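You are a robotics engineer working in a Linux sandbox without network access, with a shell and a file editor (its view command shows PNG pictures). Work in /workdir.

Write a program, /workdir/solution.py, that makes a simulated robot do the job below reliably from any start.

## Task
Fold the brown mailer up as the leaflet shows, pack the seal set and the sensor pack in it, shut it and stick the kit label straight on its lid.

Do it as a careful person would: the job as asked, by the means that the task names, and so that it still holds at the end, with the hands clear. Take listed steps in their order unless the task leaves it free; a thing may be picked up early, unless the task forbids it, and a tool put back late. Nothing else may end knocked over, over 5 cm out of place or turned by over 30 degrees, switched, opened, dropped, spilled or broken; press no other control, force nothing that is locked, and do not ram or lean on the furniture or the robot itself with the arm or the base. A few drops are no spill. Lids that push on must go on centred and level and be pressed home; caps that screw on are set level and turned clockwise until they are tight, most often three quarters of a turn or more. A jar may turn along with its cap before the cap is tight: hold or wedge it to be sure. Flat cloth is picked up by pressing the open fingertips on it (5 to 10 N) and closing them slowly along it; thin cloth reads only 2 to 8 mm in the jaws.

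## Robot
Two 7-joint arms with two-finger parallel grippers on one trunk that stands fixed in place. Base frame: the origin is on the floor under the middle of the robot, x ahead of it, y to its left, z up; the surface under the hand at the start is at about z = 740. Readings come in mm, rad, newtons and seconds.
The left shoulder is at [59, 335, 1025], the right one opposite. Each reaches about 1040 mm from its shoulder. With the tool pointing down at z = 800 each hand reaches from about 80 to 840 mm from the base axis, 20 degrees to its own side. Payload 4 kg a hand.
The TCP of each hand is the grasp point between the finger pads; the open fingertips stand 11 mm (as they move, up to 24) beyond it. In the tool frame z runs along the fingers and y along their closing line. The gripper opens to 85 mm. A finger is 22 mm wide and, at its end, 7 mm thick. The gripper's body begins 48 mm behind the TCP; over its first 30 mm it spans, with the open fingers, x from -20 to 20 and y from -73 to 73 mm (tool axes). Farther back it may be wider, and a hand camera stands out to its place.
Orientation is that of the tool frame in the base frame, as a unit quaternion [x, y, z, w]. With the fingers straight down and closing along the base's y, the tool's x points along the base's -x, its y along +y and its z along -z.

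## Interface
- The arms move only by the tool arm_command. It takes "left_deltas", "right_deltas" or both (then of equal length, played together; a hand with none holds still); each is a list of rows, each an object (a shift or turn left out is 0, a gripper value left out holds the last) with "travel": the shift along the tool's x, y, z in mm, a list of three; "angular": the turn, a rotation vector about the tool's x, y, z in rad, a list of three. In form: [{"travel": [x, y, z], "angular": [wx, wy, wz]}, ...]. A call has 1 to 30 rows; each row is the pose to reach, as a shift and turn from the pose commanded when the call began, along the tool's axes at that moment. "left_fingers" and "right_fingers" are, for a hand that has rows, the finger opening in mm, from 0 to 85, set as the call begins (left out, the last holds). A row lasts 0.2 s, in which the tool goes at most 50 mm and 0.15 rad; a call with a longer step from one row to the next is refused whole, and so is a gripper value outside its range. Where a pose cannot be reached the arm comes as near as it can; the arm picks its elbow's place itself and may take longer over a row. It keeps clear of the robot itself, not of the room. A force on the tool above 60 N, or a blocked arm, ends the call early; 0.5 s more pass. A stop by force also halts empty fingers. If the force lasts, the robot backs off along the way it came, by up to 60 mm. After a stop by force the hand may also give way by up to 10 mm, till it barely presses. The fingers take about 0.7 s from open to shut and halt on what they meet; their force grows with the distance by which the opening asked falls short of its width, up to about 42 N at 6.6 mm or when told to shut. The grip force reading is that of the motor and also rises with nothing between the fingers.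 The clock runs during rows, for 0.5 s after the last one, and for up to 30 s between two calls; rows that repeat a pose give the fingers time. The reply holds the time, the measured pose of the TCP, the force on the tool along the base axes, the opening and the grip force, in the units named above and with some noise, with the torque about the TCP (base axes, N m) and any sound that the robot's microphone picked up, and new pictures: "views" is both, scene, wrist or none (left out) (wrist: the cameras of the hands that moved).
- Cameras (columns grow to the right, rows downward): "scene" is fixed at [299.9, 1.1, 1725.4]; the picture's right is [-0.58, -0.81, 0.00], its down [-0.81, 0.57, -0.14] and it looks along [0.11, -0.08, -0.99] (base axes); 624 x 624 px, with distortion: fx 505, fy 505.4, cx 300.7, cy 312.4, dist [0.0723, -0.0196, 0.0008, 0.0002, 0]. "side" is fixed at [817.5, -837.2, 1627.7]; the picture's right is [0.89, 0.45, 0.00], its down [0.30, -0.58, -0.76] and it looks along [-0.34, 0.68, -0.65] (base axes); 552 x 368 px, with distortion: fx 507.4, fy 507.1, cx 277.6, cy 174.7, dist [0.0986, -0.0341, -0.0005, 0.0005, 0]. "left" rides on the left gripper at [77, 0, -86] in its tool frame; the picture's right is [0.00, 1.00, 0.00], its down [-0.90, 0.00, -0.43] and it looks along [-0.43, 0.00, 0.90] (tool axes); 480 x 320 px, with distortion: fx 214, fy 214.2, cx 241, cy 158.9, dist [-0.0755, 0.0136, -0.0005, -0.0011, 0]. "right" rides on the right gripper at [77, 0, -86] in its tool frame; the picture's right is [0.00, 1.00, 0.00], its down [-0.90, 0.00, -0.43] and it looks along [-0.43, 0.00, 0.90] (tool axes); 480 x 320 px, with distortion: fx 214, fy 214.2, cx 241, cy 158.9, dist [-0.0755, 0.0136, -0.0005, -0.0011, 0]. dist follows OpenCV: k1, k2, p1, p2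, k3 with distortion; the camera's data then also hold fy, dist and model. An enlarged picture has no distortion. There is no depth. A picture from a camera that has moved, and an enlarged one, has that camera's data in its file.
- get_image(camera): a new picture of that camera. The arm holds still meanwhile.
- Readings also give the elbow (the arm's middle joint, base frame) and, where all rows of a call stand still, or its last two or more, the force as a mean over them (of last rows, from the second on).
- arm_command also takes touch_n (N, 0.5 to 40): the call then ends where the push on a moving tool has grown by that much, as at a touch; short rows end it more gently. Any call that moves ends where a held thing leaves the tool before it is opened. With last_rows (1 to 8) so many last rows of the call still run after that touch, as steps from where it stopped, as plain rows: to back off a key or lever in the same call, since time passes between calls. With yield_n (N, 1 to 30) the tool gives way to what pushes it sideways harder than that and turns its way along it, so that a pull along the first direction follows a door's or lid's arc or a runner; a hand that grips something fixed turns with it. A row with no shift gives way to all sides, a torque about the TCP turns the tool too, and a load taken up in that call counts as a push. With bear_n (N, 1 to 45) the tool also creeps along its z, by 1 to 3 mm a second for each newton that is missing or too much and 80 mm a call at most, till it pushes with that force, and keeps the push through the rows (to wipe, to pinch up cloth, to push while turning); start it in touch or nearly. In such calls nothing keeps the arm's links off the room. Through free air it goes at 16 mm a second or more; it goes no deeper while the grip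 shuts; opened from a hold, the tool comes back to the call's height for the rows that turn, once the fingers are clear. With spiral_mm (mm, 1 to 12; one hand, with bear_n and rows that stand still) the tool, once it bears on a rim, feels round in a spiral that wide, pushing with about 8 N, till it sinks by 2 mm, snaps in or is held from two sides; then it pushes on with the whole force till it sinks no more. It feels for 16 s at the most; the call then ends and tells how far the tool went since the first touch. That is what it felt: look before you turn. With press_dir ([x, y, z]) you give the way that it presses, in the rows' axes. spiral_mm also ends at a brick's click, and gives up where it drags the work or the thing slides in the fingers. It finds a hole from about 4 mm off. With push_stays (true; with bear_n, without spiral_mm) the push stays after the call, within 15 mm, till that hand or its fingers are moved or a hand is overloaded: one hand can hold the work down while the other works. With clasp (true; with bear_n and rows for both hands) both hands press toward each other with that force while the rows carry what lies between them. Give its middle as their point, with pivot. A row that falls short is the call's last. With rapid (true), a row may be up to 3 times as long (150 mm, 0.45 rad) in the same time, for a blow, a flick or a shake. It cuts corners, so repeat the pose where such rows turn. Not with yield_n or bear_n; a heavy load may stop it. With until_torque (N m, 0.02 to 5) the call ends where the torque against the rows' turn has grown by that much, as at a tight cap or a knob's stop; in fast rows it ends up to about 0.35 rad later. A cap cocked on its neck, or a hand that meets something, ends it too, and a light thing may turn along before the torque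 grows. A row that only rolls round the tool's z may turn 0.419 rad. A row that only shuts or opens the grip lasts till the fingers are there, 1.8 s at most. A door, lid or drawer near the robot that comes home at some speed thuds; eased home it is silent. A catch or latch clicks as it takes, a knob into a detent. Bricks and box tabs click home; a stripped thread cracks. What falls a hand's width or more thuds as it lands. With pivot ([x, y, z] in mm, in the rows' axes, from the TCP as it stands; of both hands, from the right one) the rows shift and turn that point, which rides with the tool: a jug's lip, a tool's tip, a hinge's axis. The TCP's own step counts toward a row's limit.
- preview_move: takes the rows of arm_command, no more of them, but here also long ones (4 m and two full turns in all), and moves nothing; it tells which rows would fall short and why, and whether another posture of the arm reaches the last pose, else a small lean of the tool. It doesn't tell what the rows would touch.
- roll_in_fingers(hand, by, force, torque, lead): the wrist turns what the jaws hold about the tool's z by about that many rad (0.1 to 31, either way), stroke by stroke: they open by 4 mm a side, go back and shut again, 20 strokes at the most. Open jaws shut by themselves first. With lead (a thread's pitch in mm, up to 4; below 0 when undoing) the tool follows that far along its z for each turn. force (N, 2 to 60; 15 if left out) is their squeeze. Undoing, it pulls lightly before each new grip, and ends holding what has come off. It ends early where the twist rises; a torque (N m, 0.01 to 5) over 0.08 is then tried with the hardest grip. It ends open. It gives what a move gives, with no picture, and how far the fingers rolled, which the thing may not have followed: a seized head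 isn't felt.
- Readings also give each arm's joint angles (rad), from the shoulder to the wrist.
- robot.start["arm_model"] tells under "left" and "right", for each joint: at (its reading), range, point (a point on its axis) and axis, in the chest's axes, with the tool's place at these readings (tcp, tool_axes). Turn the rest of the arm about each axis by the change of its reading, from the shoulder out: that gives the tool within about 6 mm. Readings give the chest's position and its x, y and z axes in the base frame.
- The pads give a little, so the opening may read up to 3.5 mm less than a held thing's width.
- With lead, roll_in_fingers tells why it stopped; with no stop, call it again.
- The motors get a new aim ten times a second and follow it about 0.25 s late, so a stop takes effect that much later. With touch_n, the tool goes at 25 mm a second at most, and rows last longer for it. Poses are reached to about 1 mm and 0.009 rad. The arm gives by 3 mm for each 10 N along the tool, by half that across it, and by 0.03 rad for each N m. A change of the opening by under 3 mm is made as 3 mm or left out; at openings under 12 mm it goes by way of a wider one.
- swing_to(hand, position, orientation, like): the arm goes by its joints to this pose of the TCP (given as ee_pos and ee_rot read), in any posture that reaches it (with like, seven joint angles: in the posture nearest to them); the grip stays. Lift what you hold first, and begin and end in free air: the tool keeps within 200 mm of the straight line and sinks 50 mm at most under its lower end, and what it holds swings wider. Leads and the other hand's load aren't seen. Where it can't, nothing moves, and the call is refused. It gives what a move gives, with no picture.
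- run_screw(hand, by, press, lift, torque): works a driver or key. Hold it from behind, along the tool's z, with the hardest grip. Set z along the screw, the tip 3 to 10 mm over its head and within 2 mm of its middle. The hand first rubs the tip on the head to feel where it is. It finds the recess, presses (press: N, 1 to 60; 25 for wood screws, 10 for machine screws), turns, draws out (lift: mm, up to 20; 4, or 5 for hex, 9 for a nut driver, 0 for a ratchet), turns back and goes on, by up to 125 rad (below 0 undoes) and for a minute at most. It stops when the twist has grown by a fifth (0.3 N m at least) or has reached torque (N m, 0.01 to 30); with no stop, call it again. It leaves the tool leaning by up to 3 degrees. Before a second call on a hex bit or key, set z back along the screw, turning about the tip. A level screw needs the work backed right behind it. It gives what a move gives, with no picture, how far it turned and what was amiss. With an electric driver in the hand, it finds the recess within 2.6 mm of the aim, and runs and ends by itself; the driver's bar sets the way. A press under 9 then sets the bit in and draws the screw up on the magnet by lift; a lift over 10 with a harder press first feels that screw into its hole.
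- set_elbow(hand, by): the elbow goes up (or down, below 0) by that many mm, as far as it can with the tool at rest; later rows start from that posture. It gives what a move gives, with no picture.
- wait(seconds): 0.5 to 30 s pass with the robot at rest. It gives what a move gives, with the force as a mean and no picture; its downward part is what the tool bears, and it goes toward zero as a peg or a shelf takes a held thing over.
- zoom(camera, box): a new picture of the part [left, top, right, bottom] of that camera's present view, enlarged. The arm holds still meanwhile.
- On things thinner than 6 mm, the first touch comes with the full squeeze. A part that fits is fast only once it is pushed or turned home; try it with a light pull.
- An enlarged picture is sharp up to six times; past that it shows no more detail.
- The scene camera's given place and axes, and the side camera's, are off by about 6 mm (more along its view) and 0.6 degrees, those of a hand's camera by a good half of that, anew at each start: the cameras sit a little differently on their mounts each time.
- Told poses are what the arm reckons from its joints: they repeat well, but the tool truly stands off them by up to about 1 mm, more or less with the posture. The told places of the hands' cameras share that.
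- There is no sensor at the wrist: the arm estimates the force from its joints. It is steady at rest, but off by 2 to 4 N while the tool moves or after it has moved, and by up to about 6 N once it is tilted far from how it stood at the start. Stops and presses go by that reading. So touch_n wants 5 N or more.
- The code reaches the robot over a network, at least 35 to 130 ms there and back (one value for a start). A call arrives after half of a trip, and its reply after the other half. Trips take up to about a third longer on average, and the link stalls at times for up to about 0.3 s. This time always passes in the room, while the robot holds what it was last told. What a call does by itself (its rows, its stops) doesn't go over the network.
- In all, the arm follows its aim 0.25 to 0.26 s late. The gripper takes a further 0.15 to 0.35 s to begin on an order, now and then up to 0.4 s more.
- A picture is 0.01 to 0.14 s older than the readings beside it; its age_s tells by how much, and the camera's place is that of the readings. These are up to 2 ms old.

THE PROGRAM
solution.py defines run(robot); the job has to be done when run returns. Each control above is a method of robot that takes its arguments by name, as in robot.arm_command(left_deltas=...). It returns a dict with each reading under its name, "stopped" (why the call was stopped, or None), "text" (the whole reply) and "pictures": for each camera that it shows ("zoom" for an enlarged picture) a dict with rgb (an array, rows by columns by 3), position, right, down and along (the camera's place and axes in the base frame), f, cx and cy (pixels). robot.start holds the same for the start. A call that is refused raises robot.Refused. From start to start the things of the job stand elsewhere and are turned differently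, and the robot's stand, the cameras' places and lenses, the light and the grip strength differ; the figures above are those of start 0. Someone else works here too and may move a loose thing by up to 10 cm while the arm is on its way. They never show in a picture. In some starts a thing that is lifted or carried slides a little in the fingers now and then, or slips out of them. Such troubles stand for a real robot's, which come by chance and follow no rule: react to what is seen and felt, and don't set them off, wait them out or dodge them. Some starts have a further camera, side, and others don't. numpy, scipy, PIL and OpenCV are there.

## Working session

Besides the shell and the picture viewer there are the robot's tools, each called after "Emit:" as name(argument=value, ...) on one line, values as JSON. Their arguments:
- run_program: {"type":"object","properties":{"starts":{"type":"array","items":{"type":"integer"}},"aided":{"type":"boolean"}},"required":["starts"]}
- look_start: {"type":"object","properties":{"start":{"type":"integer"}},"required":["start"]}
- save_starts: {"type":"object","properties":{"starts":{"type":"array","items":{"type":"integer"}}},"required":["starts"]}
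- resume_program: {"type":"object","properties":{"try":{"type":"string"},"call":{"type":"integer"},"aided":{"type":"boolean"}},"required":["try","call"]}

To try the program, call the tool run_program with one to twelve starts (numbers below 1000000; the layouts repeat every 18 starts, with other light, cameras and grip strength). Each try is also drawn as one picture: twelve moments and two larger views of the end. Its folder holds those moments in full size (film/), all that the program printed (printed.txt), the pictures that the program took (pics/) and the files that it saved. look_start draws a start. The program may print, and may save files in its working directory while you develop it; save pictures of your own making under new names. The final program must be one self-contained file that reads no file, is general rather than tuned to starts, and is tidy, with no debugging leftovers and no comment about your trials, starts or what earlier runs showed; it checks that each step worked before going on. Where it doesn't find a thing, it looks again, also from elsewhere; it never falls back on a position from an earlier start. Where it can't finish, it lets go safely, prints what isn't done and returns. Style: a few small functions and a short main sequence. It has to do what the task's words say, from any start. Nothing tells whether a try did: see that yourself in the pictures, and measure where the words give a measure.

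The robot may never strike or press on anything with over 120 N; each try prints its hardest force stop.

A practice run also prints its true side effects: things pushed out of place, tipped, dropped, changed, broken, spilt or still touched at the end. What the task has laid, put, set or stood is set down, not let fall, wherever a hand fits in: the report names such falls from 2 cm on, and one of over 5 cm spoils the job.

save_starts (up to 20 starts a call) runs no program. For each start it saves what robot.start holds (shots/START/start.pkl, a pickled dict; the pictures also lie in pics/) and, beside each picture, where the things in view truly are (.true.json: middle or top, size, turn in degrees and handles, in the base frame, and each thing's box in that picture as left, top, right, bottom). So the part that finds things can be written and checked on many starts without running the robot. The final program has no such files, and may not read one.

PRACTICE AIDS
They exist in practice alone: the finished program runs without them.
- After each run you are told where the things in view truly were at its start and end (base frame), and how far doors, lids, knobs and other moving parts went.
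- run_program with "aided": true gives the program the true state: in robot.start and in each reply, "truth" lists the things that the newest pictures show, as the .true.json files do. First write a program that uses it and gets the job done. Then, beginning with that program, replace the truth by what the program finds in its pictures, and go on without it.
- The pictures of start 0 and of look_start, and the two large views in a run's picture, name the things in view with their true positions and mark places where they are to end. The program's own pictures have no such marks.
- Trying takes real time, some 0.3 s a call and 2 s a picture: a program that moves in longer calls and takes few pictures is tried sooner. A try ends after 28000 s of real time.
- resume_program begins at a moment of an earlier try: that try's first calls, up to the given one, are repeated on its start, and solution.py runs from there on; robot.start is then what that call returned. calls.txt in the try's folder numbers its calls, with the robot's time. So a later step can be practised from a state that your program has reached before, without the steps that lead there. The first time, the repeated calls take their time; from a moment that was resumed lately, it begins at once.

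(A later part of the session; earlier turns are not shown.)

```bash
cd /workdir/dev; ls -la . p; cat spy.py; cat t1.py t2.py mk.sh st.sh
```

```text
.:
total 212
drwxr-xr-x 3 agent agent  4096 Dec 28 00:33 .
drwxr-xr-x 8 agent agent  4096 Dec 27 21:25 ..
-rw-r--r-- 1 agent agent  1296 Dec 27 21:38 c1.py
-rw-r--r-- 1 agent agent  1091 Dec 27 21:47 c2.py
-rw-r--r-- 1 agent agent  1571 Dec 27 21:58 c3.py
-rw-r--r-- 1 agent agent   543 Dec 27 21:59 c4.py
-rw-r--r-- 1 agent agent  5931 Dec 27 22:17 core.py
-rw-r--r-- 1 agent agent  4189 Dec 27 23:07 dbg.py
-rw-r--r-- 1 agent agent  3827 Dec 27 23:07 dry.py
-rw-r--r-- 1 agent agent   760 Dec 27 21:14 e1.py
-rw-r--r-- 1 agent agent  1951 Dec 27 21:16 e2.py
-rw-r--r-- 1 agent agent  1546 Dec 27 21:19 e3.py
-rw-r--r-- 1 agent agent  1319 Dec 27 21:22 e4.py
-rw-r--r-- 1 agent agent  1170 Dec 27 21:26 e5.py
-rw-r--r-- 1 agent agent  1473 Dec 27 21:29 e6.py
-rw-r--r-- 1 agent agent  2857 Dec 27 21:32 e7.py
-rw-r--r-- 1 agent agent  3400 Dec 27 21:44 f1.py
-rw-r--r-- 1 agent agent 11800 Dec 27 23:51 fold.py
-rw-r--r-- 1 agent agent  5909 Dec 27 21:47 geom.py
-rw-r--r-- 1 agent agent  1355 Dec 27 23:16 kin.py
-rw-r--r-- 1 agent agent  6160 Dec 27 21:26 lib0.py
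-rw-r--r-- 1 agent agent   324 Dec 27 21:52 m1.py
-rw-r--r-- 1 agent agent  1274 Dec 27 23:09 m10.py
-rw-r--r-- 1 agent agent   210 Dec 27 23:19 m11.py
-rw-r--r-- 1 agent agent   151 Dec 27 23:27 m12.py
-rw-r--r-- 1 agent agent   656 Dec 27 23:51 m13.py
-rw-r--r-- 1 agent agent   111 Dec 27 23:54 m14.py
-rw-r--r-- 1 agent agent  1106 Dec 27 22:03 m2.py
-rw-r--r-- 1 agent agent   259 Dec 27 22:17 m3.py
-rw-r--r-- 1 agent agent  2090 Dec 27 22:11 m4.py
-rw-r--r-- 1 agent agent   978 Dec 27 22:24 m5.py
-rw-r--r-- 1 agent agent   573 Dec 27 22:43 m6.py
-rw-r--r-- 1 agent agent  1021 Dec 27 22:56 m7.py
-rw-r--r-- 1 agent agent  1012 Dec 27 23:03 m8.py
-rw-r--r-- 1 agent agent   316 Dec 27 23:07 m9.py
-rwxr-xr-x 1 agent agent    44 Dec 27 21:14 mk.sh
-rw-r--r-- 1 agent agent  1672 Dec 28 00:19 off.py
drwxr-xr-x 2 agent agent  4096 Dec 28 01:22 p
-rw-r--r-- 1 agent agent   621 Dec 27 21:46 sheet.py
-rw-r--r-- 1 agent agent  7770 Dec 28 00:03 shut.py
-rw-r--r-- 1 agent agent  1677 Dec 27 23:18 shut_old.py
-rw-r--r-- 1 agent agent  6211 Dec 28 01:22 spy.py
-rwxr-xr-x 1 agent agent   515 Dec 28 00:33 st.sh
-rw-r--r-- 1 agent agent   109 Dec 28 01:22 t1.py
-rw-r--r-- 1 agent agent   399 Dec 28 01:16 t2.py

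p:
total 84
drwxr-xr-x 2 agent agent  4096 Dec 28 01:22 .
drwxr-xr-x 3 agent agent  4096 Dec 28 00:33 ..
-rw-r--r-- 1 agent agent  2997 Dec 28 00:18 a_core.py
-rw-r--r-- 1 agent agent  3047 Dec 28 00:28 b_shapes.py
-rw-r--r-- 1 agent agent 12449 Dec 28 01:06 c_view.py
-rw-r--r-- 1 agent agent  5042 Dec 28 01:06 d_arms.py
-rw-r--r-- 1 agent agent  8833 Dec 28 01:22 e_room.py
-rw-r--r-- 1 agent agent 11088 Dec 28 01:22 f_walls.py
-rw-r--r-- 1 agent agent  2046 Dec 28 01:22 g_pack.py
-rw-r--r-- 1 agent agent  4719 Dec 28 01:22 h_lid.py
-rw-r--r-- 1 agent agent  3724 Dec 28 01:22 i_label.py
-rw-r--r-- 1 agent agent  1014 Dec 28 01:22 z_run.py


# ======== dev only
import time, pickle
from PIL import Image
np.set_printoptions(precision=1, suppress=True, linewidth=200)
SHORT = {'front wall':'F','back wall':'B','lid':'lid','tuck flap':'tuck','left front ear':'lfe','right front ear':'rfe','left back ear':'lbe','right back ear':'rbe',
 'left outer wall':'lO','left wall top':'lT','left inner wall':'lI','right outer wall':'rO','right wall top':'rT','right inner wall':'rI','left lid wing':'lW','right lid wing':'rW'}
class Spy:
    def __init__(s, robot):
        s.r = robot; s.start = robot.start; s.Refused = robot.Refused; s.T = {}; s.new = {}; s.calls = 0; s.n = 0; s.still = False; s.last = robot.start; s.note(robot.start)
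    def note(s, r):
        if r.get('truth') and r.get('pictures'):
            s.new = {**(s.new if s.still else {}), **{t['name']: t for t in r['truth']}}; s.T.update(s.new); s.still = True
        elif not r.get('pictures'): s.still = False
    def __getattr__(s, name):
        def call(**a):
            r = getattr(s.r, name)(**a); s.calls += 1; s.note(r)
            if 'left_ee_pos' in r: s.last = r
            if name in ('arm_command', 'swing_to'):
                extra = [l for l in r['text'].split('\n') if not l.startswith(('t:', 'left_', 'right_', 'chest', 'truth')) and 'joints allow' not in l]
                t = ' | '.join(l for l in extra if not l.startswith('stops so far')).replace("the force on the tool changed by as much as was asked; the commanded pose now lies on the row's line, as far along as the tool got", 'touch').replace('; the commanded pose is now the measured one', '').replace('the held thing left the tool', 'left')
                t = re.sub(r'hand out of reach, approached as far as the arm can: row \d+ |\(1 is at the shoulder\)', '', t)
                if t and not re.fullmatch(r'stopped in row \d+ \(\w+ hand\): left', t): print(f'   !#{s.calls} {where()}', t[:150])
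                say(s.calls, where(), *[f"{n[0]} {np.array(r[n+'_ee_pos']).round()} " + ' '.join(f'{q:.2f}' for q in r[n+'_joint angles']) + f" F{np.array(r[n+'_force']).round()} w{r[n+'_grip_width']:.0f} |" for n in ('left','right')], file=JOINTS)
            return r
        return call
    def folds(s):
        return ' '.join(f"{v}={s.new['brown mailer ' + k]['now']:.0f}" for k, v in SHORT.items() if 'brown mailer ' + k in s.new and abs(s.new['brown mailer ' + k]['now']) > 2.5)
    def true_frame(s):
        T = s.new
        if 'brown mailer' not in T: return None
        m = T['brown mailer']; A, B = [(0, 0)], [m['centre'][:2]]
        for n, p in (('front wall', (0,-51.5)), ('back wall', (0,51.5)), ('left outer wall', (-88,0)), ('right outer wall', (88,0))):
            if 'brown mailer ' + n in T: A.append(p); B.append(T['brown mailer ' + n]['pivot'][:2])
        A = np.array(A, float) @ [1, 1j]; B = np.array(B, float) @ [1, 1j]
        z = ((B - B.mean()) * np.conj(A - A.mean())).sum() + 6000 * np.exp(1j * np.radians(m['yaw'])); z /= abs(z)
        o = B.mean() - z * A.mean()
        return Frame(o.real, o.imag, np.degrees(np.angle(z)))
def where():
    import sys
    f = sys._getframe(1)
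    while f and f.f_code.co_name in ('call', 'swing', 'move', 'grip', 'bear', 'rise', 'follow', 'where', 'look', 'find', '<lambda>', 'wrapped', '<dictcomp>'): f = f.f_back
    return f'{f.f_code.co_name}:{f.f_lineno}'
def fs(f): return 'None' if f is None else f'({f.x:.0f},{f.y:.0f},{f.yaw:.0f})'
def instrument(robot):
    global G
    G = Spy(robot); look0, find0, plan0, insist0 = Mailer.look, Eyes.find, plan_places, insist
    def look(self, *doubtful, **k):
        f = look0(self, *doubtful, **k); t = G.true_frame()
        err = vec(*t.local(f.origin)[:2], wrap(f.yaw - t.yaw)) if t else ''
        if doubtful or not t or np.abs(err).max() > 2.5: print(f" #{G.calls} t{G.last['t']:.0f} {where()} {fs(f)} err{err}", *[f'{c}~{self.folds[c]:.0f}' for c in doubtful], '|', G.folds())
        pickle.dump((self.eyes.errors, (f.x, f.y, f.yaw), self.folds), open(f'st{G.calls}.pkl', 'wb'))
        return f
    def find(self, thing, *a, **k):
        f = find0(self, thing, *a, **k); t = G.T.get(thing.name)
        err = vec(f.x - t['centre'][0], f.y - t['centre'][1], wrap(f.yaw - t['yaw'] - 90 * (thing.name != 'kit label'), 180)) if t and f else ''
        if not (t and f) or np.abs(err).max() > 3 or thing.name == 'kit label': print(f" #{G.calls} {where()} {thing.name[:4]} {fs(f)} err{err}"); return f
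    def plan(table):
        p = plan0(table); print('places', *[k + fs(v) for k, v in p.items()]); cv2.imwrite('taken.png', np.uint8(table.taken * 255)); return p
    Mailer.look, Eyes.find = look, find; globals()['plan_places'] = plan
    return G

LOG = open('log.txt', 'w', buffering=1); say = print; JOINTS = open('joints.txt', 'w', buffering=1)
def print(*a, **k): say(*a, **k, file=LOG)
def resume(robot, path):
    robot = instrument(robot); arms, eyes = Arms(robot), Eyes(robot)
    robot.start = dict(robot.start, pictures=dict(scene=robot.r.get_image(camera='scene')['pictures']['scene'])); G.calls += 1
    eyes.errors, f, folds = path
    mailer = Mailer(eyes, Frame(*f)); mailer.folds = folds
    return arms, eyes, mailer
def hands(arms, box, name=''):
    print(f"  {name} #{G.calls}", *[f"{'LR'[h>0]}{box.local(arms.tip(h))} F{box.axes.T @ arms.read(h,'force')} w{float(arms.read(h,'grip_width')):.0f}" for h in NAME])
def peek(eyes, name='', cams=('scene', 'left', 'right')):
    for c in cams: eyes.take(c)
    t = G.true_frame(); print('   ', name, fs(t), G.folds()); return t
def trace(arms, eyes, mailer, names, cams=('scene', 'left', 'right')):
    """After every move made from these functions: the truth and the hands."""
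    move0 = Arms.move
    def move(self, *a, **k):
        r = move0(self, *a, **k); import sys; f = sys._getframe(1)
        if f.f_code.co_name in names:
            for c in cams: eyes.take(c)
            t = G.true_frame() or mailer.frame; side = list(a[0])[0]
            print(f'  {f.f_code.co_name[:5]}:{f.f_lineno} {fs(t)} {t.local(self.tip(side))} F{(t.axes.T @ self.read(side, "force")).round()} w{float(self.read(side, "grip_width")):.0f}', re.sub(SKIP, '', G.folds()))
        return r
    Arms.move = move
SKIP = 'xxx'
run0 = run
def run(robot):
    run0(instrument(robot))
    say(open('log.txt').read().split('\n')[-2][:200])
def run(robot):
    global SKIP; SKIP = r'\b(lid|r[fb]e|tuck)=\S+ ?'
    arms, eyes, mailer = resume(robot, STATE)
    trace(arms, eyes, mailer, ('run',), ['scene', 'left', 'right', 'side'])
    for k in range(6):
        p, r = arms.aim[LEFT]
        if not arms.move({LEFT: [(p - 2.5 * UP, r)] * 2}) or arms.clicked: break
    eyes.take('side'); robot.zoom(camera='side', box=[150, 80, 400, 260])
#!/bin/bash
cat "$@" > /workdir/solution.py
#!/bin/bash
# st.sh RUN CALL main.py : build a resumable solution with the saved state
python3 - "$@" <<'P' > /tmp/state.py
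import pickle,sys,glob
e,f,folds=pickle.load(open(glob.glob(f'/workdir/runs/{sys.argv[1]}/st{sys.argv[2]}.pkl')[0],'rb'))
print('STATE = ({'+', '.join(f'{k!r}: vec(*{[round(float(x),5) for x in v]})' for k,v in e.items())+'}, '+repr(tuple(round(float(x),1) for x in f))+', '+repr({k:round(float(v),1) for k,v in folds.items()})+')')
P
cd /workdir/dev; ./mk.sh p/*.py spy.py /tmp/state.py $3
```

```bash
cd /workdir/dev; cat p/a_core.py p/b_shapes.py
```

```text
"""Folds the brown mailer, packs the seal set and the sensor pack, shuts it and sticks the kit label on.

Lengths are in mm and angles in degrees. The mailer's frame has its origin under the middle of
the base panel, u to the right, v toward the lid and z up.
"""
import re

import cv2
import numpy as np
from scipy.ndimage import distance_transform_edt
from scipy.optimize import least_squares
from scipy.spatial.transform import Rotation

TABLE = 740.0
CARD = 2.8
LEFT, RIGHT = -1, 1
NAME = {LEFT: "left", RIGHT: "right"}
U, V, UP = np.eye(3)


class Failed(Exception):
    """A step could not be done."""


# ---------------------------------------------------------------- geometry

def vec(*parts):
    return np.array(parts, float)


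def sin(degrees):
    return np.sin(np.radians(degrees))


def cos(degrees):
    return np.cos(np.radians(degrees))


def wrap(degrees, period=360):
    return (degrees + period / 2) % period - period / 2


def turn(axis, degrees):
    return Rotation.from_rotvec(axis * np.radians(degrees)).as_matrix()


def steps(first, last, step):
    return np.linspace(first, last, int(np.ceil(abs(last - first) / step)) + 1)


def arc(hinge, outward, radius, angle):
    return hinge + radius * (outward * cos(angle) + UP * sin(angle))


def finger_reach(opening):
    """How far the fingertips stand beyond the TCP."""
    return np.sqrt(57.5 ** 2 - (opening / 2 - 5.5) ** 2) - 33


def attitude(side, heading=0, out=0, back=0):
    """Tool axes for a hand that points down. heading turns the camera from the lid's side
    outward; out and back lean the wrist outward and toward the lid."""
    down = np.array([V, U, -UP]).T
    return turn(U, -back) @ turn(V, side * out) @ turn(UP, -side * heading) @ down


def lowest(tool, opening=0):
    """How far the lowest corner of the fingertips is under their middle."""
    return 11 * abs(tool[2, 0]) + (opening / 2 + 7) * abs(tool[2, 1])


class Frame:
    """A frame on the table: x, y and the direction of its u axis."""

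    def __init__(self, x, y, yaw=-90):
        self.x, self.y, self.yaw = x, y, yaw
        self.origin = vec(x, y, TABLE)
        self.axes = turn(UP, yaw)

    def world(self, points):
        return self.origin + np.asarray(points, float) @ self.axes.T

    def local(self, points):
        return (np.asarray(points, float) - self.origin) @ self.axes

    def shifted(self, by, turned=0):
        return Frame(*self.world(by)[:2], self.yaw + turned)

    def distance(self, other):
        return np.hypot(self.x - other.x, self.y - other.y)

    def pose(self, point, tool, opening=0, finger=None):
        """The TCP pose that puts the middle of the fingertips at a point or, with a direction
        given as finger, the inner tip edge of the finger on that side."""
        offset = vec(0, 0, finger_reach(opening))
        if finger is not None:
            offset[1] = np.sign(tool[:, 1] @ finger) * opening / 2
        return self.world(point - tool @ offset), self.axes @ tool


# ---------------------------------------------------------------- shapes of the things

def rectangle(half_width, length, first=0):
    return [(-half_width, first), (half_width, first), (half_width, length), (-half_width, length)]


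def slab(outline, bottom, top):
    """The corners of a convex body with an outline in u and v."""
    return np.array([(u, v, z) for u, v in outline for z in (bottom, top)], float)


EAR = [(2, 0), (2, 42.5), (6, 46.5), (38, 46.5), (53, 21), (54.5, 0)]
WING = [(0.5, 0), (6.5, 16), (13, 25), (20.5, 32), (37, 43.5), (45, 47.5), (74.5, 47.5), (92, 0)]
TUCK = [(-72, 0), (72, 0), (72, 30), (65, 44), (50, 50), (-50, 50), (-65, 44), (-72, 30)]

# name: (parent, direction from the parent, distance of the crease, outline along and from the crease)
PANELS = {"front": ("base", -V, 51.5, rectangle(85, 56)), "back": ("base", V, 51.5, rectangle(85, 57)),
          "lid": ("back", V, 57, rectangle(77, 99.7)), "tuck": ("lid", V, 99.7, TUCK)}
for hand, name in NAME.items():
    PANELS.update({f"{name} front ear": ("front", hand * U, 85, EAR), f"{name} back ear": ("back", hand * U, 85, EAR),
                   f"{name} wing": ("lid", hand * U, 77, WING),
                   f"{name} outer": ("base", hand * U, 88, rectangle(52.5, 57)),
                   f"{name} top": (f"{name} outer", V, 57, rectangle(48, 7)),
                   f"{name} inner": (f"{name} top", V, 7, [(-48, 0), (48, 0), (45.5, 54.5), (-45.5, 54.5)])})


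def mailer_shape(folds):
    """The mailer's panels as convex bodies, with its creases folded by these angles."""
    placed = {"base": (UP * CARD / 2, np.eye(3))}
    bodies = [slab(rectangle(88, 51.5, -51.5), 0, CARD)]
    for name, (parent, outward, distance, outline) in PANELS.items():
        origin, axes = placed[parent]
        c, s = cos(folds.get(name, 0)), sin(folds.get(name, 0))
        origin = origin + axes @ outward * distance
        axes = axes @ np.array([abs(outward[[1, 0, 2]]), c * outward + s * UP, c * UP - s * outward]).T
        placed[name] = origin, axes
        bodies.append(origin + slab(outline, -CARD / 2, CARD / 2) @ axes.T)
    return bodies


class Thing:
    """A thing to find: its colour, the least part of it that shows this colour, what is seen round
    it, and convex bodies. The first is the thing itself, long along v; the others are joined to it."""

    def __init__(self, name, kind, fill, grounds, *bodies):
        self.name, self.kind, self.fill, self.grounds, self.bodies = name, kind, fill, grounds, bodies
        self.width = np.ptp(bodies[0][:, 0])
        self.top = bodies[0][:, 2].max()


SEAL_SET = Thing("seal set", "blue", 0.15, ("table", "card"), slab(rectangle(25, 35, -35), 0, 16))
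SENSOR_PACK = Thing("sensor pack", "yellow", 0.15, ("table", "card"), slab(rectangle(20, 40, -40), 0, 17))
LABEL = Thing("kit label", "white", 0.65, ("table",), slab(rectangle(26, 36, -36), 75, 75),
              slab(rectangle(33, 70, 3.5), 74, 74), slab(rectangle(29, 155, 80), 74, 100))
DISPENSER = slab(rectangle(45, 170, -38), 0, 0)
```

```bash
cd /workdir/dev; cat p/c_view.py
```

```text
# ---------------------------------------------------------------- seeing

def ramp(value, zero, one):
    return np.clip((value - zero) / (one - zero), 0, 1)


def sort_colours(rgb):
    """How much each pixel looks like each kind of surface, judged against the table's green."""
    red, green, blue = cv2.split(np.log(cv2.GaussianBlur(rgb.astype(np.float32), (0, 0), 0.7) + 3))
    table = (red - green < -0.12) & (blue - green < 0.05) & (green > 3.7)
    if not table.any():
        raise Failed("the table is not in view")
    warm, cool, light = (tone - np.median(tone[table]) for tone in (red - green, blue - green, green))
    return {"table": ramp(warm, 0.22, 0.1) * ramp(abs(cool), 0.25, 0.12) * ramp(light, -0.75, -0.5),
            "card": ramp(warm - cool, 0.27, 0.45) * ramp(cool, -0.6, -0.42) * ramp(light, -1.6, -1.3),
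            "blue": ramp(cool - warm, 0.15, 0.45),
            "yellow": ramp(cool, -0.35, -0.6),
            "white": ramp(warm, 0.08, 0.16) * ramp(warm - cool, 0.45, 0.3) * ramp(light, 0.1, 0.35)}


class View:
    """A picture laid out flat, as seen from above, on a level square of this radius about a point."""

    def __init__(self, picture, eye, axes, centre, radius, cell):
        self.eye, self.axes, self.level, self.cell = eye, axes, centre[2], cell
        ticks = np.arange(-radius, radius, cell)
        self.corner = centre[:2] - radius
        grid = centre + np.dstack([*np.meshgrid(ticks, ticks), np.zeros((len(ticks),) * 2)])
        rays = ((grid - eye) @ axes).reshape(-1, 3)
        x, y = rays[:, :2].T / np.maximum(rays[:, 2], 1)
        k1, k2, p1, p2, k3 = picture.get("dist", np.zeros(5))
        r2 = np.minimum(x * x + y * y, 3)
        bend = 1 + r2 * (k1 + r2 * (k2 + r2 * k3))
        column = picture["cx"] + picture["f"] * (x * bend + 2 * p1 * x * y + p2 * (r2 + 2 * x * x))
        row = picture["cy"] + picture.get("fy", picture["f"]) * (y * bend + 2 * p2 * x * y + p1 * (r2 + 2 * y * y))
        maps = [m.reshape(grid.shape[:2]).astype(np.float32) for m in (column, row)]
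        self.seen = {kind: cv2.remap(share, *maps, cv2.INTER_LINEAR)
                     for kind, share in sort_colours(picture["rgb"]).items()}

    def contrast(self, kind):
        """Positive on that kind of surface, negative on what it may lie on and zero on the rest."""
        return self.seen[kind] - self.seen["table"] - (kind != "card") * self.seen["card"]

    def outlines(self, frame, bodies):
        """The outline of each convex body in the view, in x and y."""
        for body in bodies:
            rays = frame.world(body) - self.eye
            flat = self.eye[:2] + rays[:, :2] * (self.level - self.eye[2]) / rays[:, 2:]
            yield flat[cv2.convexHull(flat.astype(np.float32), returnPoints=False)[:, 0]]

    def paint(self, frame, bodies):
        mask = np.zeros_like(self.seen["table"])
        for outline in self.outlines(frame, bodies):
            cv2.fillConvexPoly(mask, np.int32((outline - self.corner) / self.cell * 16), 1, shift=4)
        return mask

    def cover(self, frame, bodies, margin):
        return distance_transform_edt(self.paint(frame, bodies) == 0) * self.cell <= margin

    def share(self, kind, frame, bodies):
        """The part of a thing's outline that is filled with that kind of surface."""
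        mask = self.paint(frame, bodies)
        return (self.seen[kind] * mask).sum() / max(mask.sum(), 1)

    def search(self, kind, bodies, yaws):
        """Where in the view a thing stands out best from a rim round it."""
        middle = self.corner + len(self.seen["table"]) * self.cell / 2
        shrink = lambda image: cv2.resize(image, None, fx=1 / 2, fy=1 / 2, interpolation=cv2.INTER_AREA)
        contrast, best = shrink(self.contrast(kind)), (-np.inf, None)
        for yaw in yaws:
            inside = self.paint(Frame(*middle, yaw), bodies)
            wider = cv2.dilate(inside, cv2.getStructuringElement(cv2.MORPH_ELLIPSE, (int(10 / self.cell) * 2 + 1,) * 2))
            pattern = shrink(2 * inside - wider)
            x, y, width, height = cv2.boundingRect(np.uint8(pattern != 0))
            _, score, _, at = cv2.minMaxLoc(cv2.matchTemplate(contrast, pattern[y:y + height, x:x + width], cv2.TM_CCORR))
            if score > best[0]:
                best = score, Frame(*(middle + (vec(*at) - (x, y)) * 2 * self.cell), yaw)
        return best[1]

    def edges(self, kind, frame, bodies, within):
        """Points near a thing's outline at which its surface borders on the background."""
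        contrast, near = self.contrast(kind), np.ones((int(3 / self.cell) * 2 + 3,) * 2)
        inside = np.uint8(contrast > 0.05)
        border = (inside > cv2.erode(inside, np.ones((2, 2)))) | (inside < cv2.dilate(inside, np.ones((2, 2))))
        border &= (cv2.dilate(contrast, near) > 0.6) & (cv2.erode(contrast, near) < -0.6)
        points = self.corner + (np.argwhere(border)[:, ::-1] - 0.5) * self.cell
        points = points[::len(points) // 600 + 1]
        return points[abs(self.gaps(points, frame, bodies)) < within]

    def gaps(self, points, frame, bodies):
        """How far each point lies outside a thing's outline."""
        gaps = []
        for outline in self.outlines(frame, bodies):
            normals = (np.roll(outline, -1, 0) - outline) @ [[0, -1], [1, 0]]
            normals /= np.linalg.norm(normals, axis=1, keepdims=True) + 1e-9
            gaps.append((points @ normals.T - (outline * normals).sum(1)).max(1))
        return np.min(gaps, 0)


def solve(misses, spreads):
    """The small changes, each about as wide as its spread, that best explain the misses (mm)."""
    changes = np.zeros(len(spreads))
    for tolerance in (4, 1):
        def residuals(trial):
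            miss = misses(trial * spreads) / tolerance
            return np.r_[0.5 * np.sign(miss) * np.sqrt(np.log1p(miss ** 2)), trial]
        changes = least_squares(residuals, changes, ftol=1e-4, max_nfev=12).x
    return changes * spreads


def fit(views, kind, frame, shape, count=0):
    """Lays a thing's outline on the edges seen. shape gives its bodies for count changes of angle."""
    edges = [view.edges(kind, frame, shape(np.zeros(count)), 10) for view in views]

    def misses(changes):
        moved, bodies = frame.shifted(changes[:3] * (1, 1, 0), changes[2]), shape(changes[3:])
        return np.concatenate([view.gaps(points, moved, bodies) for view, points in zip(views, edges)])
    changes = solve(misses, np.r_[10, 10, 5, [5] * count])
    return frame.shifted(changes[:3] * (1, 1, 0), changes[2]), changes[3:]


class Eyes:
    """Takes pictures, knowing how each camera sits off its given place."""

    def __init__(self, robot):
        self.robot = robot
        self.errors = {camera: np.zeros(6) for camera in ("scene", *NAME.values())}

    def mount(self, picture, error):
        axes = np.array([picture[axis] for axis in ("right", "down", "along")]).T
        return picture["position"] + axes @ error[:3], axes @ Rotation.from_rotvec(error[3:6]).as_matrix()

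    def take(self, camera, centre=None, radius=None):
        """A picture; the scene camera's is enlarged if a part of the table is named."""
        if camera != "scene" or centre is None:
            return dict(self.robot.get_image(camera=camera)["pictures"][camera], camera=camera)
        whole = self.robot.start["pictures"]["scene"]
        eye, axes = self.mount(whole, self.errors[camera])
        right, down, along = (centre - eye) @ axes
        corners = (vec(right, down) + [[-radius], [radius]]) * whole["f"] / along + (whole["cx"], whole["cy"])
        box = np.clip(corners, 0, whole["rgb"].shape[1::-1]).astype(int).ravel().tolist()
        if min(box[2] - box[0], box[3] - box[1]) < 20:
            return self.take(camera)
        return dict(self.robot.zoom(camera=camera, box=box)["pictures"]["zoom"], camera=camera)

    def lay(self, picture, centre, radius):
        return View(picture, *self.mount(picture, self.errors[picture["camera"]]), centre, radius, radius / 260)

    def look(self, camera, centre, radius):
        return self.lay(self.take(camera, centre, radius), centre, radius)

    def calibrate(self, pictures, box):
        """Learns the cameras' errors from pictures of the flat mailer taken from several sides."""
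        blank, cameras = mailer_shape({}), list(self.errors)
        views = [self.lay(picture, box.world(60 * V), 260) for picture in pictures]
        edges = [view.edges("card", fit([view], "card", box, lambda _: blank)[0], blank, 5) for view in views]

        def misses(changes):
            frame, found = box.shifted(changes[:3] * (1, 1, 0), changes[2]), []
            for picture, view, points in zip(pictures, views, edges):
                error = changes[3:].reshape(3, 7)[cameras.index(picture["camera"])]
                eye, axes = self.mount(picture, error)
                rays = (np.c_[points, [TABLE] * len(points)] - view.eye) @ view.axes @ axes.T
                flat = eye[:2] + rays[:, :2] * (TABLE - eye[2]) / rays[:, 2:]
                found.append(view.gaps(flat, frame, blank) - error[6])
            return np.concatenate(found)
        hand = [2.5] * 3 + [0.004] * 3 + [0.5]
        changes = solve(misses, np.r_[20, 20, 3, 6, 6, 12, [0.008] * 3, 0.5, hand, hand])
        self.errors = dict(zip(cameras, changes[3:].reshape(3, 7)[:, :6]))

    def find(self, thing, pictures, near, radius):
        """Where a pack or the label is, by the picture that shows it best, or None."""
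        found, level = [(0, None)], thing.top * UP
        for picture in pictures:
            place = self.lay(picture, near.world(level), radius).search(thing.kind, thing.bodies, range(-175, 0, 5))
            view = self.lay(picture, place.world(level), 130)
            place = fit([view], thing.kind, place, lambda _: thing.bodies[:2])[0]
            rim = view.cover(place, thing.bodies[:1], 12) & ~view.cover(place, thing.bodies, 4)
            ground = sum(view.seen[kind][rim].mean() for kind in thing.grounds)
            if view.share(thing.kind, place, thing.bodies) > thing.fill and ground > thing.fill + 0.1:
                x, y = (view.edges(thing.kind, place, thing.bodies[:1], 2.5) - place.origin[:2]).T
                found.append((len(np.unique(np.degrees(np.arctan2(y, x)) // 10)) / 36, place))
        outline_seen, place = max(found, key=lambda one: one[0])
        return place if outline_seen > 0.3 else None


class Mailer:
    """What is known of the mailer: its frame and the angles of its creases."""

    def __init__(self, eyes, frame):
        self.eyes, self.frame, self.folds = eyes, frame, {}

    def expect(self, angle, *creases):
        self.folds.update(dict.fromkeys(creases, angle))

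    def scan(self, views, crease):
        """The angle of a crease at which the outline covers most card and least table."""
        def score(angle):
            bodies = mailer_shape({**self.folds, crease: angle})
            covered = sum((view.paint(self.frame, bodies) * view.contrast("card")).sum() for view in views)
            return covered - 3 * abs(angle - self.folds.get(crease, 0))
        self.folds[crease] = max(range(0, 125, 5), key=score)

    def look(self, *doubtful, hands=(), held=False):
        """Finds the mailer anew, and the angles of the doubtful creases. Returns its frame.
        A mailer that is held can't have gone far and isn't searched for."""
        for _ in range(3):
            before, centre = self.frame, self.frame.world(45 * V)
            pictures = [self.eyes.take(camera, centre, 260) for camera in ["scene"] + [NAME[side] for side in hands]]
            wide, views = self.eyes.lay(pictures[0], centre, 390), [self.eyes.lay(one, centre, 260) for one in pictures]
            for _ in range(1 + bool(doubtful)):
                if not held:
                    self.frame = wide.search("card", mailer_shape(self.folds), before.yaw + steps(-45, 45, 3))
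                for crease in doubtful:
                    self.scan(views, crease)
            if self.frame.distance(before) < 40:
                break
        loose = sorted({*doubtful} | {"front", "back", "lid"} & {*self.folds})
        refolded = lambda by: {**self.folds, **{crease: self.folds[crease] + b for crease, b in zip(loose, by)}}
        self.frame, by = fit(views, "card", self.frame, lambda by: mailer_shape(refolded(by)), len(loose))
        self.folds = refolded(by)
        return self.frame
```

```bash
cd /workdir/dev; cat p/d_arms.py p/e_room.py
```

```text
# ---------------------------------------------------------------- moving

class Arms:
    """Moves both hands through absolute poses, each a position and the tool's axes."""

    def __init__(self, robot):
        self.robot, self.reply, self.clicked = robot, robot.start, False
        self.aim = {side: self.pose(side) for side in NAME}

    def read(self, side, what):
        return np.array(self.reply[f"{NAME[side]}_{what}"], float)

    def pose(self, side):
        return self.read(side, "ee_pos"), Rotation.from_quat(self.read(side, "ee_rot")).as_matrix()

    def tip(self, side, finger=None):
        """The middle of the fingertips, or the inner tip edge of the finger in that direction."""
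        position, axes = self.pose(side)
        opening = max(float(self.read(side, "grip_width")), 0)
        across = 0 if finger is None else np.sign(axes[:, 1] @ finger) * opening / 2
        return position + axes @ vec(0, across, finger_reach(opening))

    def rows(self, side, poses, step):
        rows, (p0, r0) = [], self.aim[side]
        for p, r in poses if isinstance(poses, list) else [poses]:
            swing = Rotation.from_matrix(r0.T @ r).as_rotvec()
            count = int(np.ceil(max(np.linalg.norm(p - p0) / step, np.linalg.norm(swing) / 0.13, 1e-6)))
            for share in np.arange(1, count + 1) / count:
                rows.append((p0 + share * (p - p0), r0 @ Rotation.from_rotvec(share * swing).as_matrix()))
            p0, r0 = p, r
        return rows

    def deltas(self, side, rows):
        p0, r0 = self.aim[side]
        return [{"travel": (r0.T @ (p - p0)).tolist(), "angular": Rotation.from_matrix(r0.T @ r).as_rotvec().tolist()}
                for p, r in rows]

    def move(self, paths, step=35, fingers=None, carrying=False, **options):
        """Plays {side: pose or list of poses}, with fingers as {side: opening}. False if it ended
        early. Unless it is carrying something, card that slips from the jaws doesn't end it."""
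        rows = {side: self.rows(side, poses, step) for side, poses in paths.items()}
        count = max(map(len, rows.values()))
        rows = {side: path + path[-1:] * (count - len(path)) for side, path in rows.items()}
        call = {NAME[side] + "_deltas": self.deltas(side, path[:30]) for side, path in rows.items()}
        call.update({NAME[side] + "_fingers": float(opening) for side, opening in (fingers or {}).items()})
        self.reply = self.robot.arm_command(**call, **options)
        self.clicked |= "click" in self.reply["text"]
        short = self.reply["stopped"] or "out of reach" in self.reply["text"]
        for side, path in rows.items():
            self.aim[side] = self.pose(side) if short or "bear_n" in options else path[:30][-1]
        if self.reply["stopped"]:
            self.aim = {side: self.pose(side) for side in NAME}
        slipped = re.search(r"in row (\d+).*held thing left", self.reply["text"])
        if slipped and not carrying:
            done = min(int(slipped[1]), count - 1)
        elif short or count <= 30:
            return not short
        else:
            done = 30
        return self.move({side: path[done:] for side, path in rows.items()}, step, None, carrying, **options)

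    def grip(self, side, opening, rows=5):
        """Sets the jaws with the hand at rest; returns the width that they come to."""
        self.move({side: [self.aim[side]] * rows}, fingers={side: opening})
        return float(self.read(side, "grip_width"))

    def bear(self, side, force):
        """Presses straight down and stays so."""
        down = self.aim[side][1].T @ -UP
        self.move({side: [self.aim[side]] * 8}, bear_n=force, push_stays=True, press_dir=down.tolist())

    def rise(self, by, *sides):
        self.move({side: (self.aim[side][0] + by * UP, self.aim[side][1]) for side in sides})

    def swing(self, side, pose):
        """Goes to a pose in the posture that leaves the wrist most room."""
        self.reply = self.robot.swing_to(hand=NAME[side], position=pose[0].tolist(), like=[0, 0.4, 0, 1.7, 0, 1.1, 0],
                                         orientation=Rotation.from_matrix(pose[1]).as_quat().tolist())
        self.aim[side] = self.pose(side) if self.reply["stopped"] else pose


def spare_reach(pose):
    """How far the left wrist is, for a pose, from being too near to its shoulder or too far."""
    distance = np.linalg.norm(pose[0] - 310 * pose[1][:, 2] - (59, 335, 1025))
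    return min(distance - 250, 730 - distance)


def park(arms, box, *sides):
    """Takes hands, or both, out of the way beside the mailer, where their cameras see it."""
    poses = {side: box.pose(vec(side * 260, 0, 200), attitude(side, 0, 20)) for side in sides or NAME}
    arms.move(poses)
    for side, pose in poses.items():
        arms.swing(side, pose)


def insist(what, step, *arguments, tries=4):
    """Repeats a step until it tells that it has worked."""
    for _ in range(tries):
        if step(*arguments):
            return
    raise Failed(f"could not {what}")


# ---------------------------------------------------------------- making room

MIDDLE = Frame(480, 0)


def get_ready(arms):
    """Both hands high beside the work, with their cameras looking back at it."""
    ready = {side: MIDDLE.pose(vec(side * 290, -30, 290), attitude(side)) for side in NAME}
    arms.move({side: (ready[side][0], arms.aim[side][1]) for side in NAME}, fingers={LEFT: 0, RIGHT: 0})
    for side in NAME:
        arms.swing(side, ready[side])


def find_blank(eyes, picture):
    view, blank = eyes.lay(picture, MIDDLE.origin, 650), mailer_shape({})
    box = fit([view], "card", view.search("card", blank, range(0, 360, 5)), lambda _: blank)[0]
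    return box if view.share("card", box, blank) > 0.4 and view.share("table", box, blank) < 0.1 else None


def survey(arms, eyes):
    """Looks from three places, calibrates the cameras and returns the mailer and the pictures."""
    for _ in range(3):
        pictures = []
        for u, heading in ((170, 90), (250, 45), (330, 0)):
            arms.move({side: MIDDLE.pose(vec(side * u, -30, 250), attitude(side, heading)) for side in NAME})
            arms.move(arms.aim)
            pictures += [eyes.take(camera) for camera in eyes.errors]
        first, box = find_blank(eyes, pictures[0]), find_blank(eyes, pictures[-3])
        if box and (first is None or first.distance(box) < 4):
            close = [picture for picture in pictures if picture["camera"] != "scene"]
            eyes.calibrate(close + [eyes.take("scene", box.world(60 * V), 260)], box)
            return Mailer(eyes, box), pictures
    raise Failed("could not find the mailer")


def look_around(arms, eyes, thing, side):
    """Finds a thing wherever it is, looking from one place after another."""
    for u, v in ((330, -30), (450, 80), (450, -130), (200, 60)):
        arms.move({side: [MIDDLE.pose(vec(side * u, v, 280), attitude(side, 30))] * 2})
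        place = eyes.find(thing, [eyes.take("scene"), eyes.take(NAME[side])], MIDDLE, 650)
        if place:
            return place
    raise Failed(f"could not find the {thing.name}")


class Table:
    """A map of what is not free table. The mailer and the packs, which will be moved, are left out."""

    def __init__(self, eyes, pictures, movable, label):
        views = [eyes.lay(picture, MIDDLE.origin, 650) for picture in pictures]
        self.view = views[0]
        self.view.eye = MIDDLE.world(1e6 * UP)
        free = np.max([view.seen["table"] for view in views] + [self.view.cover(*one, 15) for one in movable], 0)
        self.taken = cv2.morphologyEx(np.float32(free < 0.5), cv2.MORPH_OPEN, np.ones((5, 5)))
        self.take(label, [DISPENSER])

    def take(self, frame, bodies, margin=0):
        self.taken = np.maximum(self.taken, self.view.cover(frame, bodies, margin))

    def room(self, outlines, cost):
        """The cheapest place, square to the robot, at which these outlines lie on free table."""
        needed = self.view.paint(MIDDLE, [slab(outline, 0, 0) for outline in outlines])
        blocked = cv2.filter2D(self.taken, -1, needed) * self.view.cell ** 2
        x, y = (first + index * self.view.cell for first, index in zip(self.view.corner, np.indices(needed.shape)[::-1]))
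        best = np.argmin(blocked / 4 + cost(x, y))
        return Frame(x.flat[best], y.flat[best])


def plan_places(table):
    """Where the mailer is to lie for each part of the job."""
    def near(x_best, y_best, x_least):
        return lambda x, y: np.hypot(x - x_best, y - y_best) + 3 * np.maximum(x_least(abs(y)) - x, 0)
    blank = [rectangle(225, 62, -62), rectangle(140, 200, -62)]
    sides = table.room([rectangle(290, 90, -62), rectangle(130, 160)], near(415, 0, lambda y: 390 + 0.7 * y))
    lid = table.room([rectangle(230, 70, -62), rectangle(130, 180)], near(435, 0, lambda y: 410 + 0.5 * y))
    flat = near(sides.x, sides.y, lambda y: 0)
    return {"turn": table.room([rectangle(160, 290, -170), rectangle(230, 220, -100)], flat),
            "front": table.room(blank + [rectangle(140, 0, -145), rectangle(85, 272)], flat),
            "back": table.room(blank + [rectangle(85, 290)], flat), "sides": sides, "lid": lid}


def drag(arms, mailer, goal):
    """Slides the mailer to a place with the fingertips of both hands, stroke by stroke."""
    pivot, spread = (0 * V, 120) if mailer.folds else (45 * V, 88)
    tools = {side: attitude(side, 0, 8) for side in NAME}
    for _ in range(14):
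        box = mailer.look()
        by = wrap(goal.yaw - box.yaw)
        if box.distance(goal) < 9 and abs(by) < 3:
            return
        by, shift = np.clip(1.3 * by, -60, 60), 1.25 * (goal.world(pivot) - box.world(pivot))
        heading = box.yaw + by / 2 if mailer.folds else -90

        def hand(side, share, z):
            frame = Frame(*(box.world(pivot) + min(1.5 * share, 1) * shift)[:2], heading + by * (share - 0.5))
            return frame.pose(vec(side * spread, 0, z + lowest(tools[side])), tools[side])

        def follow(*moments, **options):
            return arms.move({side: [hand(side, *moment) for moment in moments] for side in NAME}, **options)
        follow((0, 130), (0, 30), fingers={LEFT: 0, RIGHT: 0})
        if mailer.look().distance(box) < 15:
            stroke = [(share, -2) for share in steps(0, 1, 0.08)]
            if follow((0, 10), (0, 5), (0, 1), *stroke, (1, 1), (1, 5), step=12):
                mailer.frame = Frame(*(box.world(pivot) + 0.7 * shift)[:2], box.yaw + 0.7 * by).shifted(-pivot)
        arms.rise(120, LEFT, RIGHT)
        park(arms, Frame(440, np.clip(mailer.frame.y, -60, 60)))
    raise Failed("could not bring the mailer to its place")


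def hand_side(place):
    """Of a pack's two frames, the one that suits the left wrist."""
    return Frame(place.x, place.y, wrap(place.yaw + 60, 180) - 60)


def pick(arms, eyes, pack, place, lean, depth, play=25):
    """Grips a pack across its width with the left hand, with the fingertips at this height.
    Returns where it lay, or None if it wasn't caught."""
    place = hand_side(place)
    at = lambda z: place.pose(vec(0, 0, z), attitude(LEFT, 0, 0, lean), pack.width)
    arms.move({LEFT: [at(150), at(80), at(80)]}, fingers={LEFT: pack.width + play})
    found = eyes.find(pack, [eyes.take("left")], place, 130)
    if found and found.distance(place) < 25 and abs(wrap(found.yaw - place.yaw, 180)) < 15:
        place = Frame(found.x, found.y, place.yaw + wrap(found.yaw - place.yaw, 180))
        arms.move({LEFT: [at(80), at(32)]}, step=20)
        if arms.move({LEFT: at(depth)}, step=5, touch_n=12) and abs(arms.grip(LEFT, pack.width - 5, 6) - pack.width + 1) < 3:
            return place
        arms.grip(LEFT, pack.width + play)
    arms.move({LEFT: at(150)})
    return None


def set_aside(arms, eyes, pack, spot):
    """Moves a pack, just above the table, to a spot beside the work and turns it square."""
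    place = hand_side(look_around(arms, eyes, pack, LEFT))
    if place.distance(spot) < 25 and abs(wrap(place.yaw - spot.yaw, 180)) < 15:
        return True
    reach = lambda frame, lean: spare_reach(frame.pose(10 * UP, attitude(LEFT, 0, 0, lean)))
    lean = max((0, -12, 12, -24, 24), key=lambda lean: min(reach(place, lean), reach(spot, lean), 60))
    tool = attitude(LEFT, 0, 0, lean)
    depth = 4 + 11 * abs(sin(lean))
    place = pick(arms, eyes, pack, place, lean, depth)
    if place:
        at = lambda frame, z: frame.pose(vec(0, 0, depth + z), tool, pack.width)
        held = arms.move({LEFT: [at(place, 21), at(spot, 21), at(spot, 5), at(spot, 0)]}, step=22, carrying=True)
        arms.grip(LEFT, pack.width + 20, 4)
        arms.rise(130, LEFT)
        return held
    return False


def make_room(arms, eyes):
    """Plans where to work and moves the packs out of the way. Returns the mailer and the places."""
    mailer, pictures = survey(arms, eyes)
    find = lambda thing, side: eyes.find(thing, pictures[-6:], MIDDLE, 650) or look_around(arms, eyes, thing, side)
    packs = {pack: find(pack, LEFT) for pack in (SEAL_SET, SENSOR_PACK)}
    box, blank = mailer.look(), mailer_shape({})
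    table = Table(eyes, pictures, [(box, blank)] + [(packs[pack], pack.bodies) for pack in packs], find(LABEL, RIGHT))
    places = plan_places(table)
    if abs(wrap(box.yaw + 90)) < 50:
        del places["turn"]
    for place in (box, *places.values()):
        table.take(place, [slab(rectangle(215, 260, -110), 0, 0)], 15)
    for pack, other in ((SEAL_SET, SENSOR_PACK), (SENSOR_PACK, SEAL_SET)):
        spare = table.taken
        table.take(packs[other], other.bodies)
        packs[pack] = table.room([rectangle(62, 60, -60)], lambda x, y: np.hypot(x - 540, y - places["sides"].y - 300))
        table.taken = spare
        insist(f"set the {pack.name} aside", set_aside, arms, eyes, pack, packs[pack])
    return mailer, places
```

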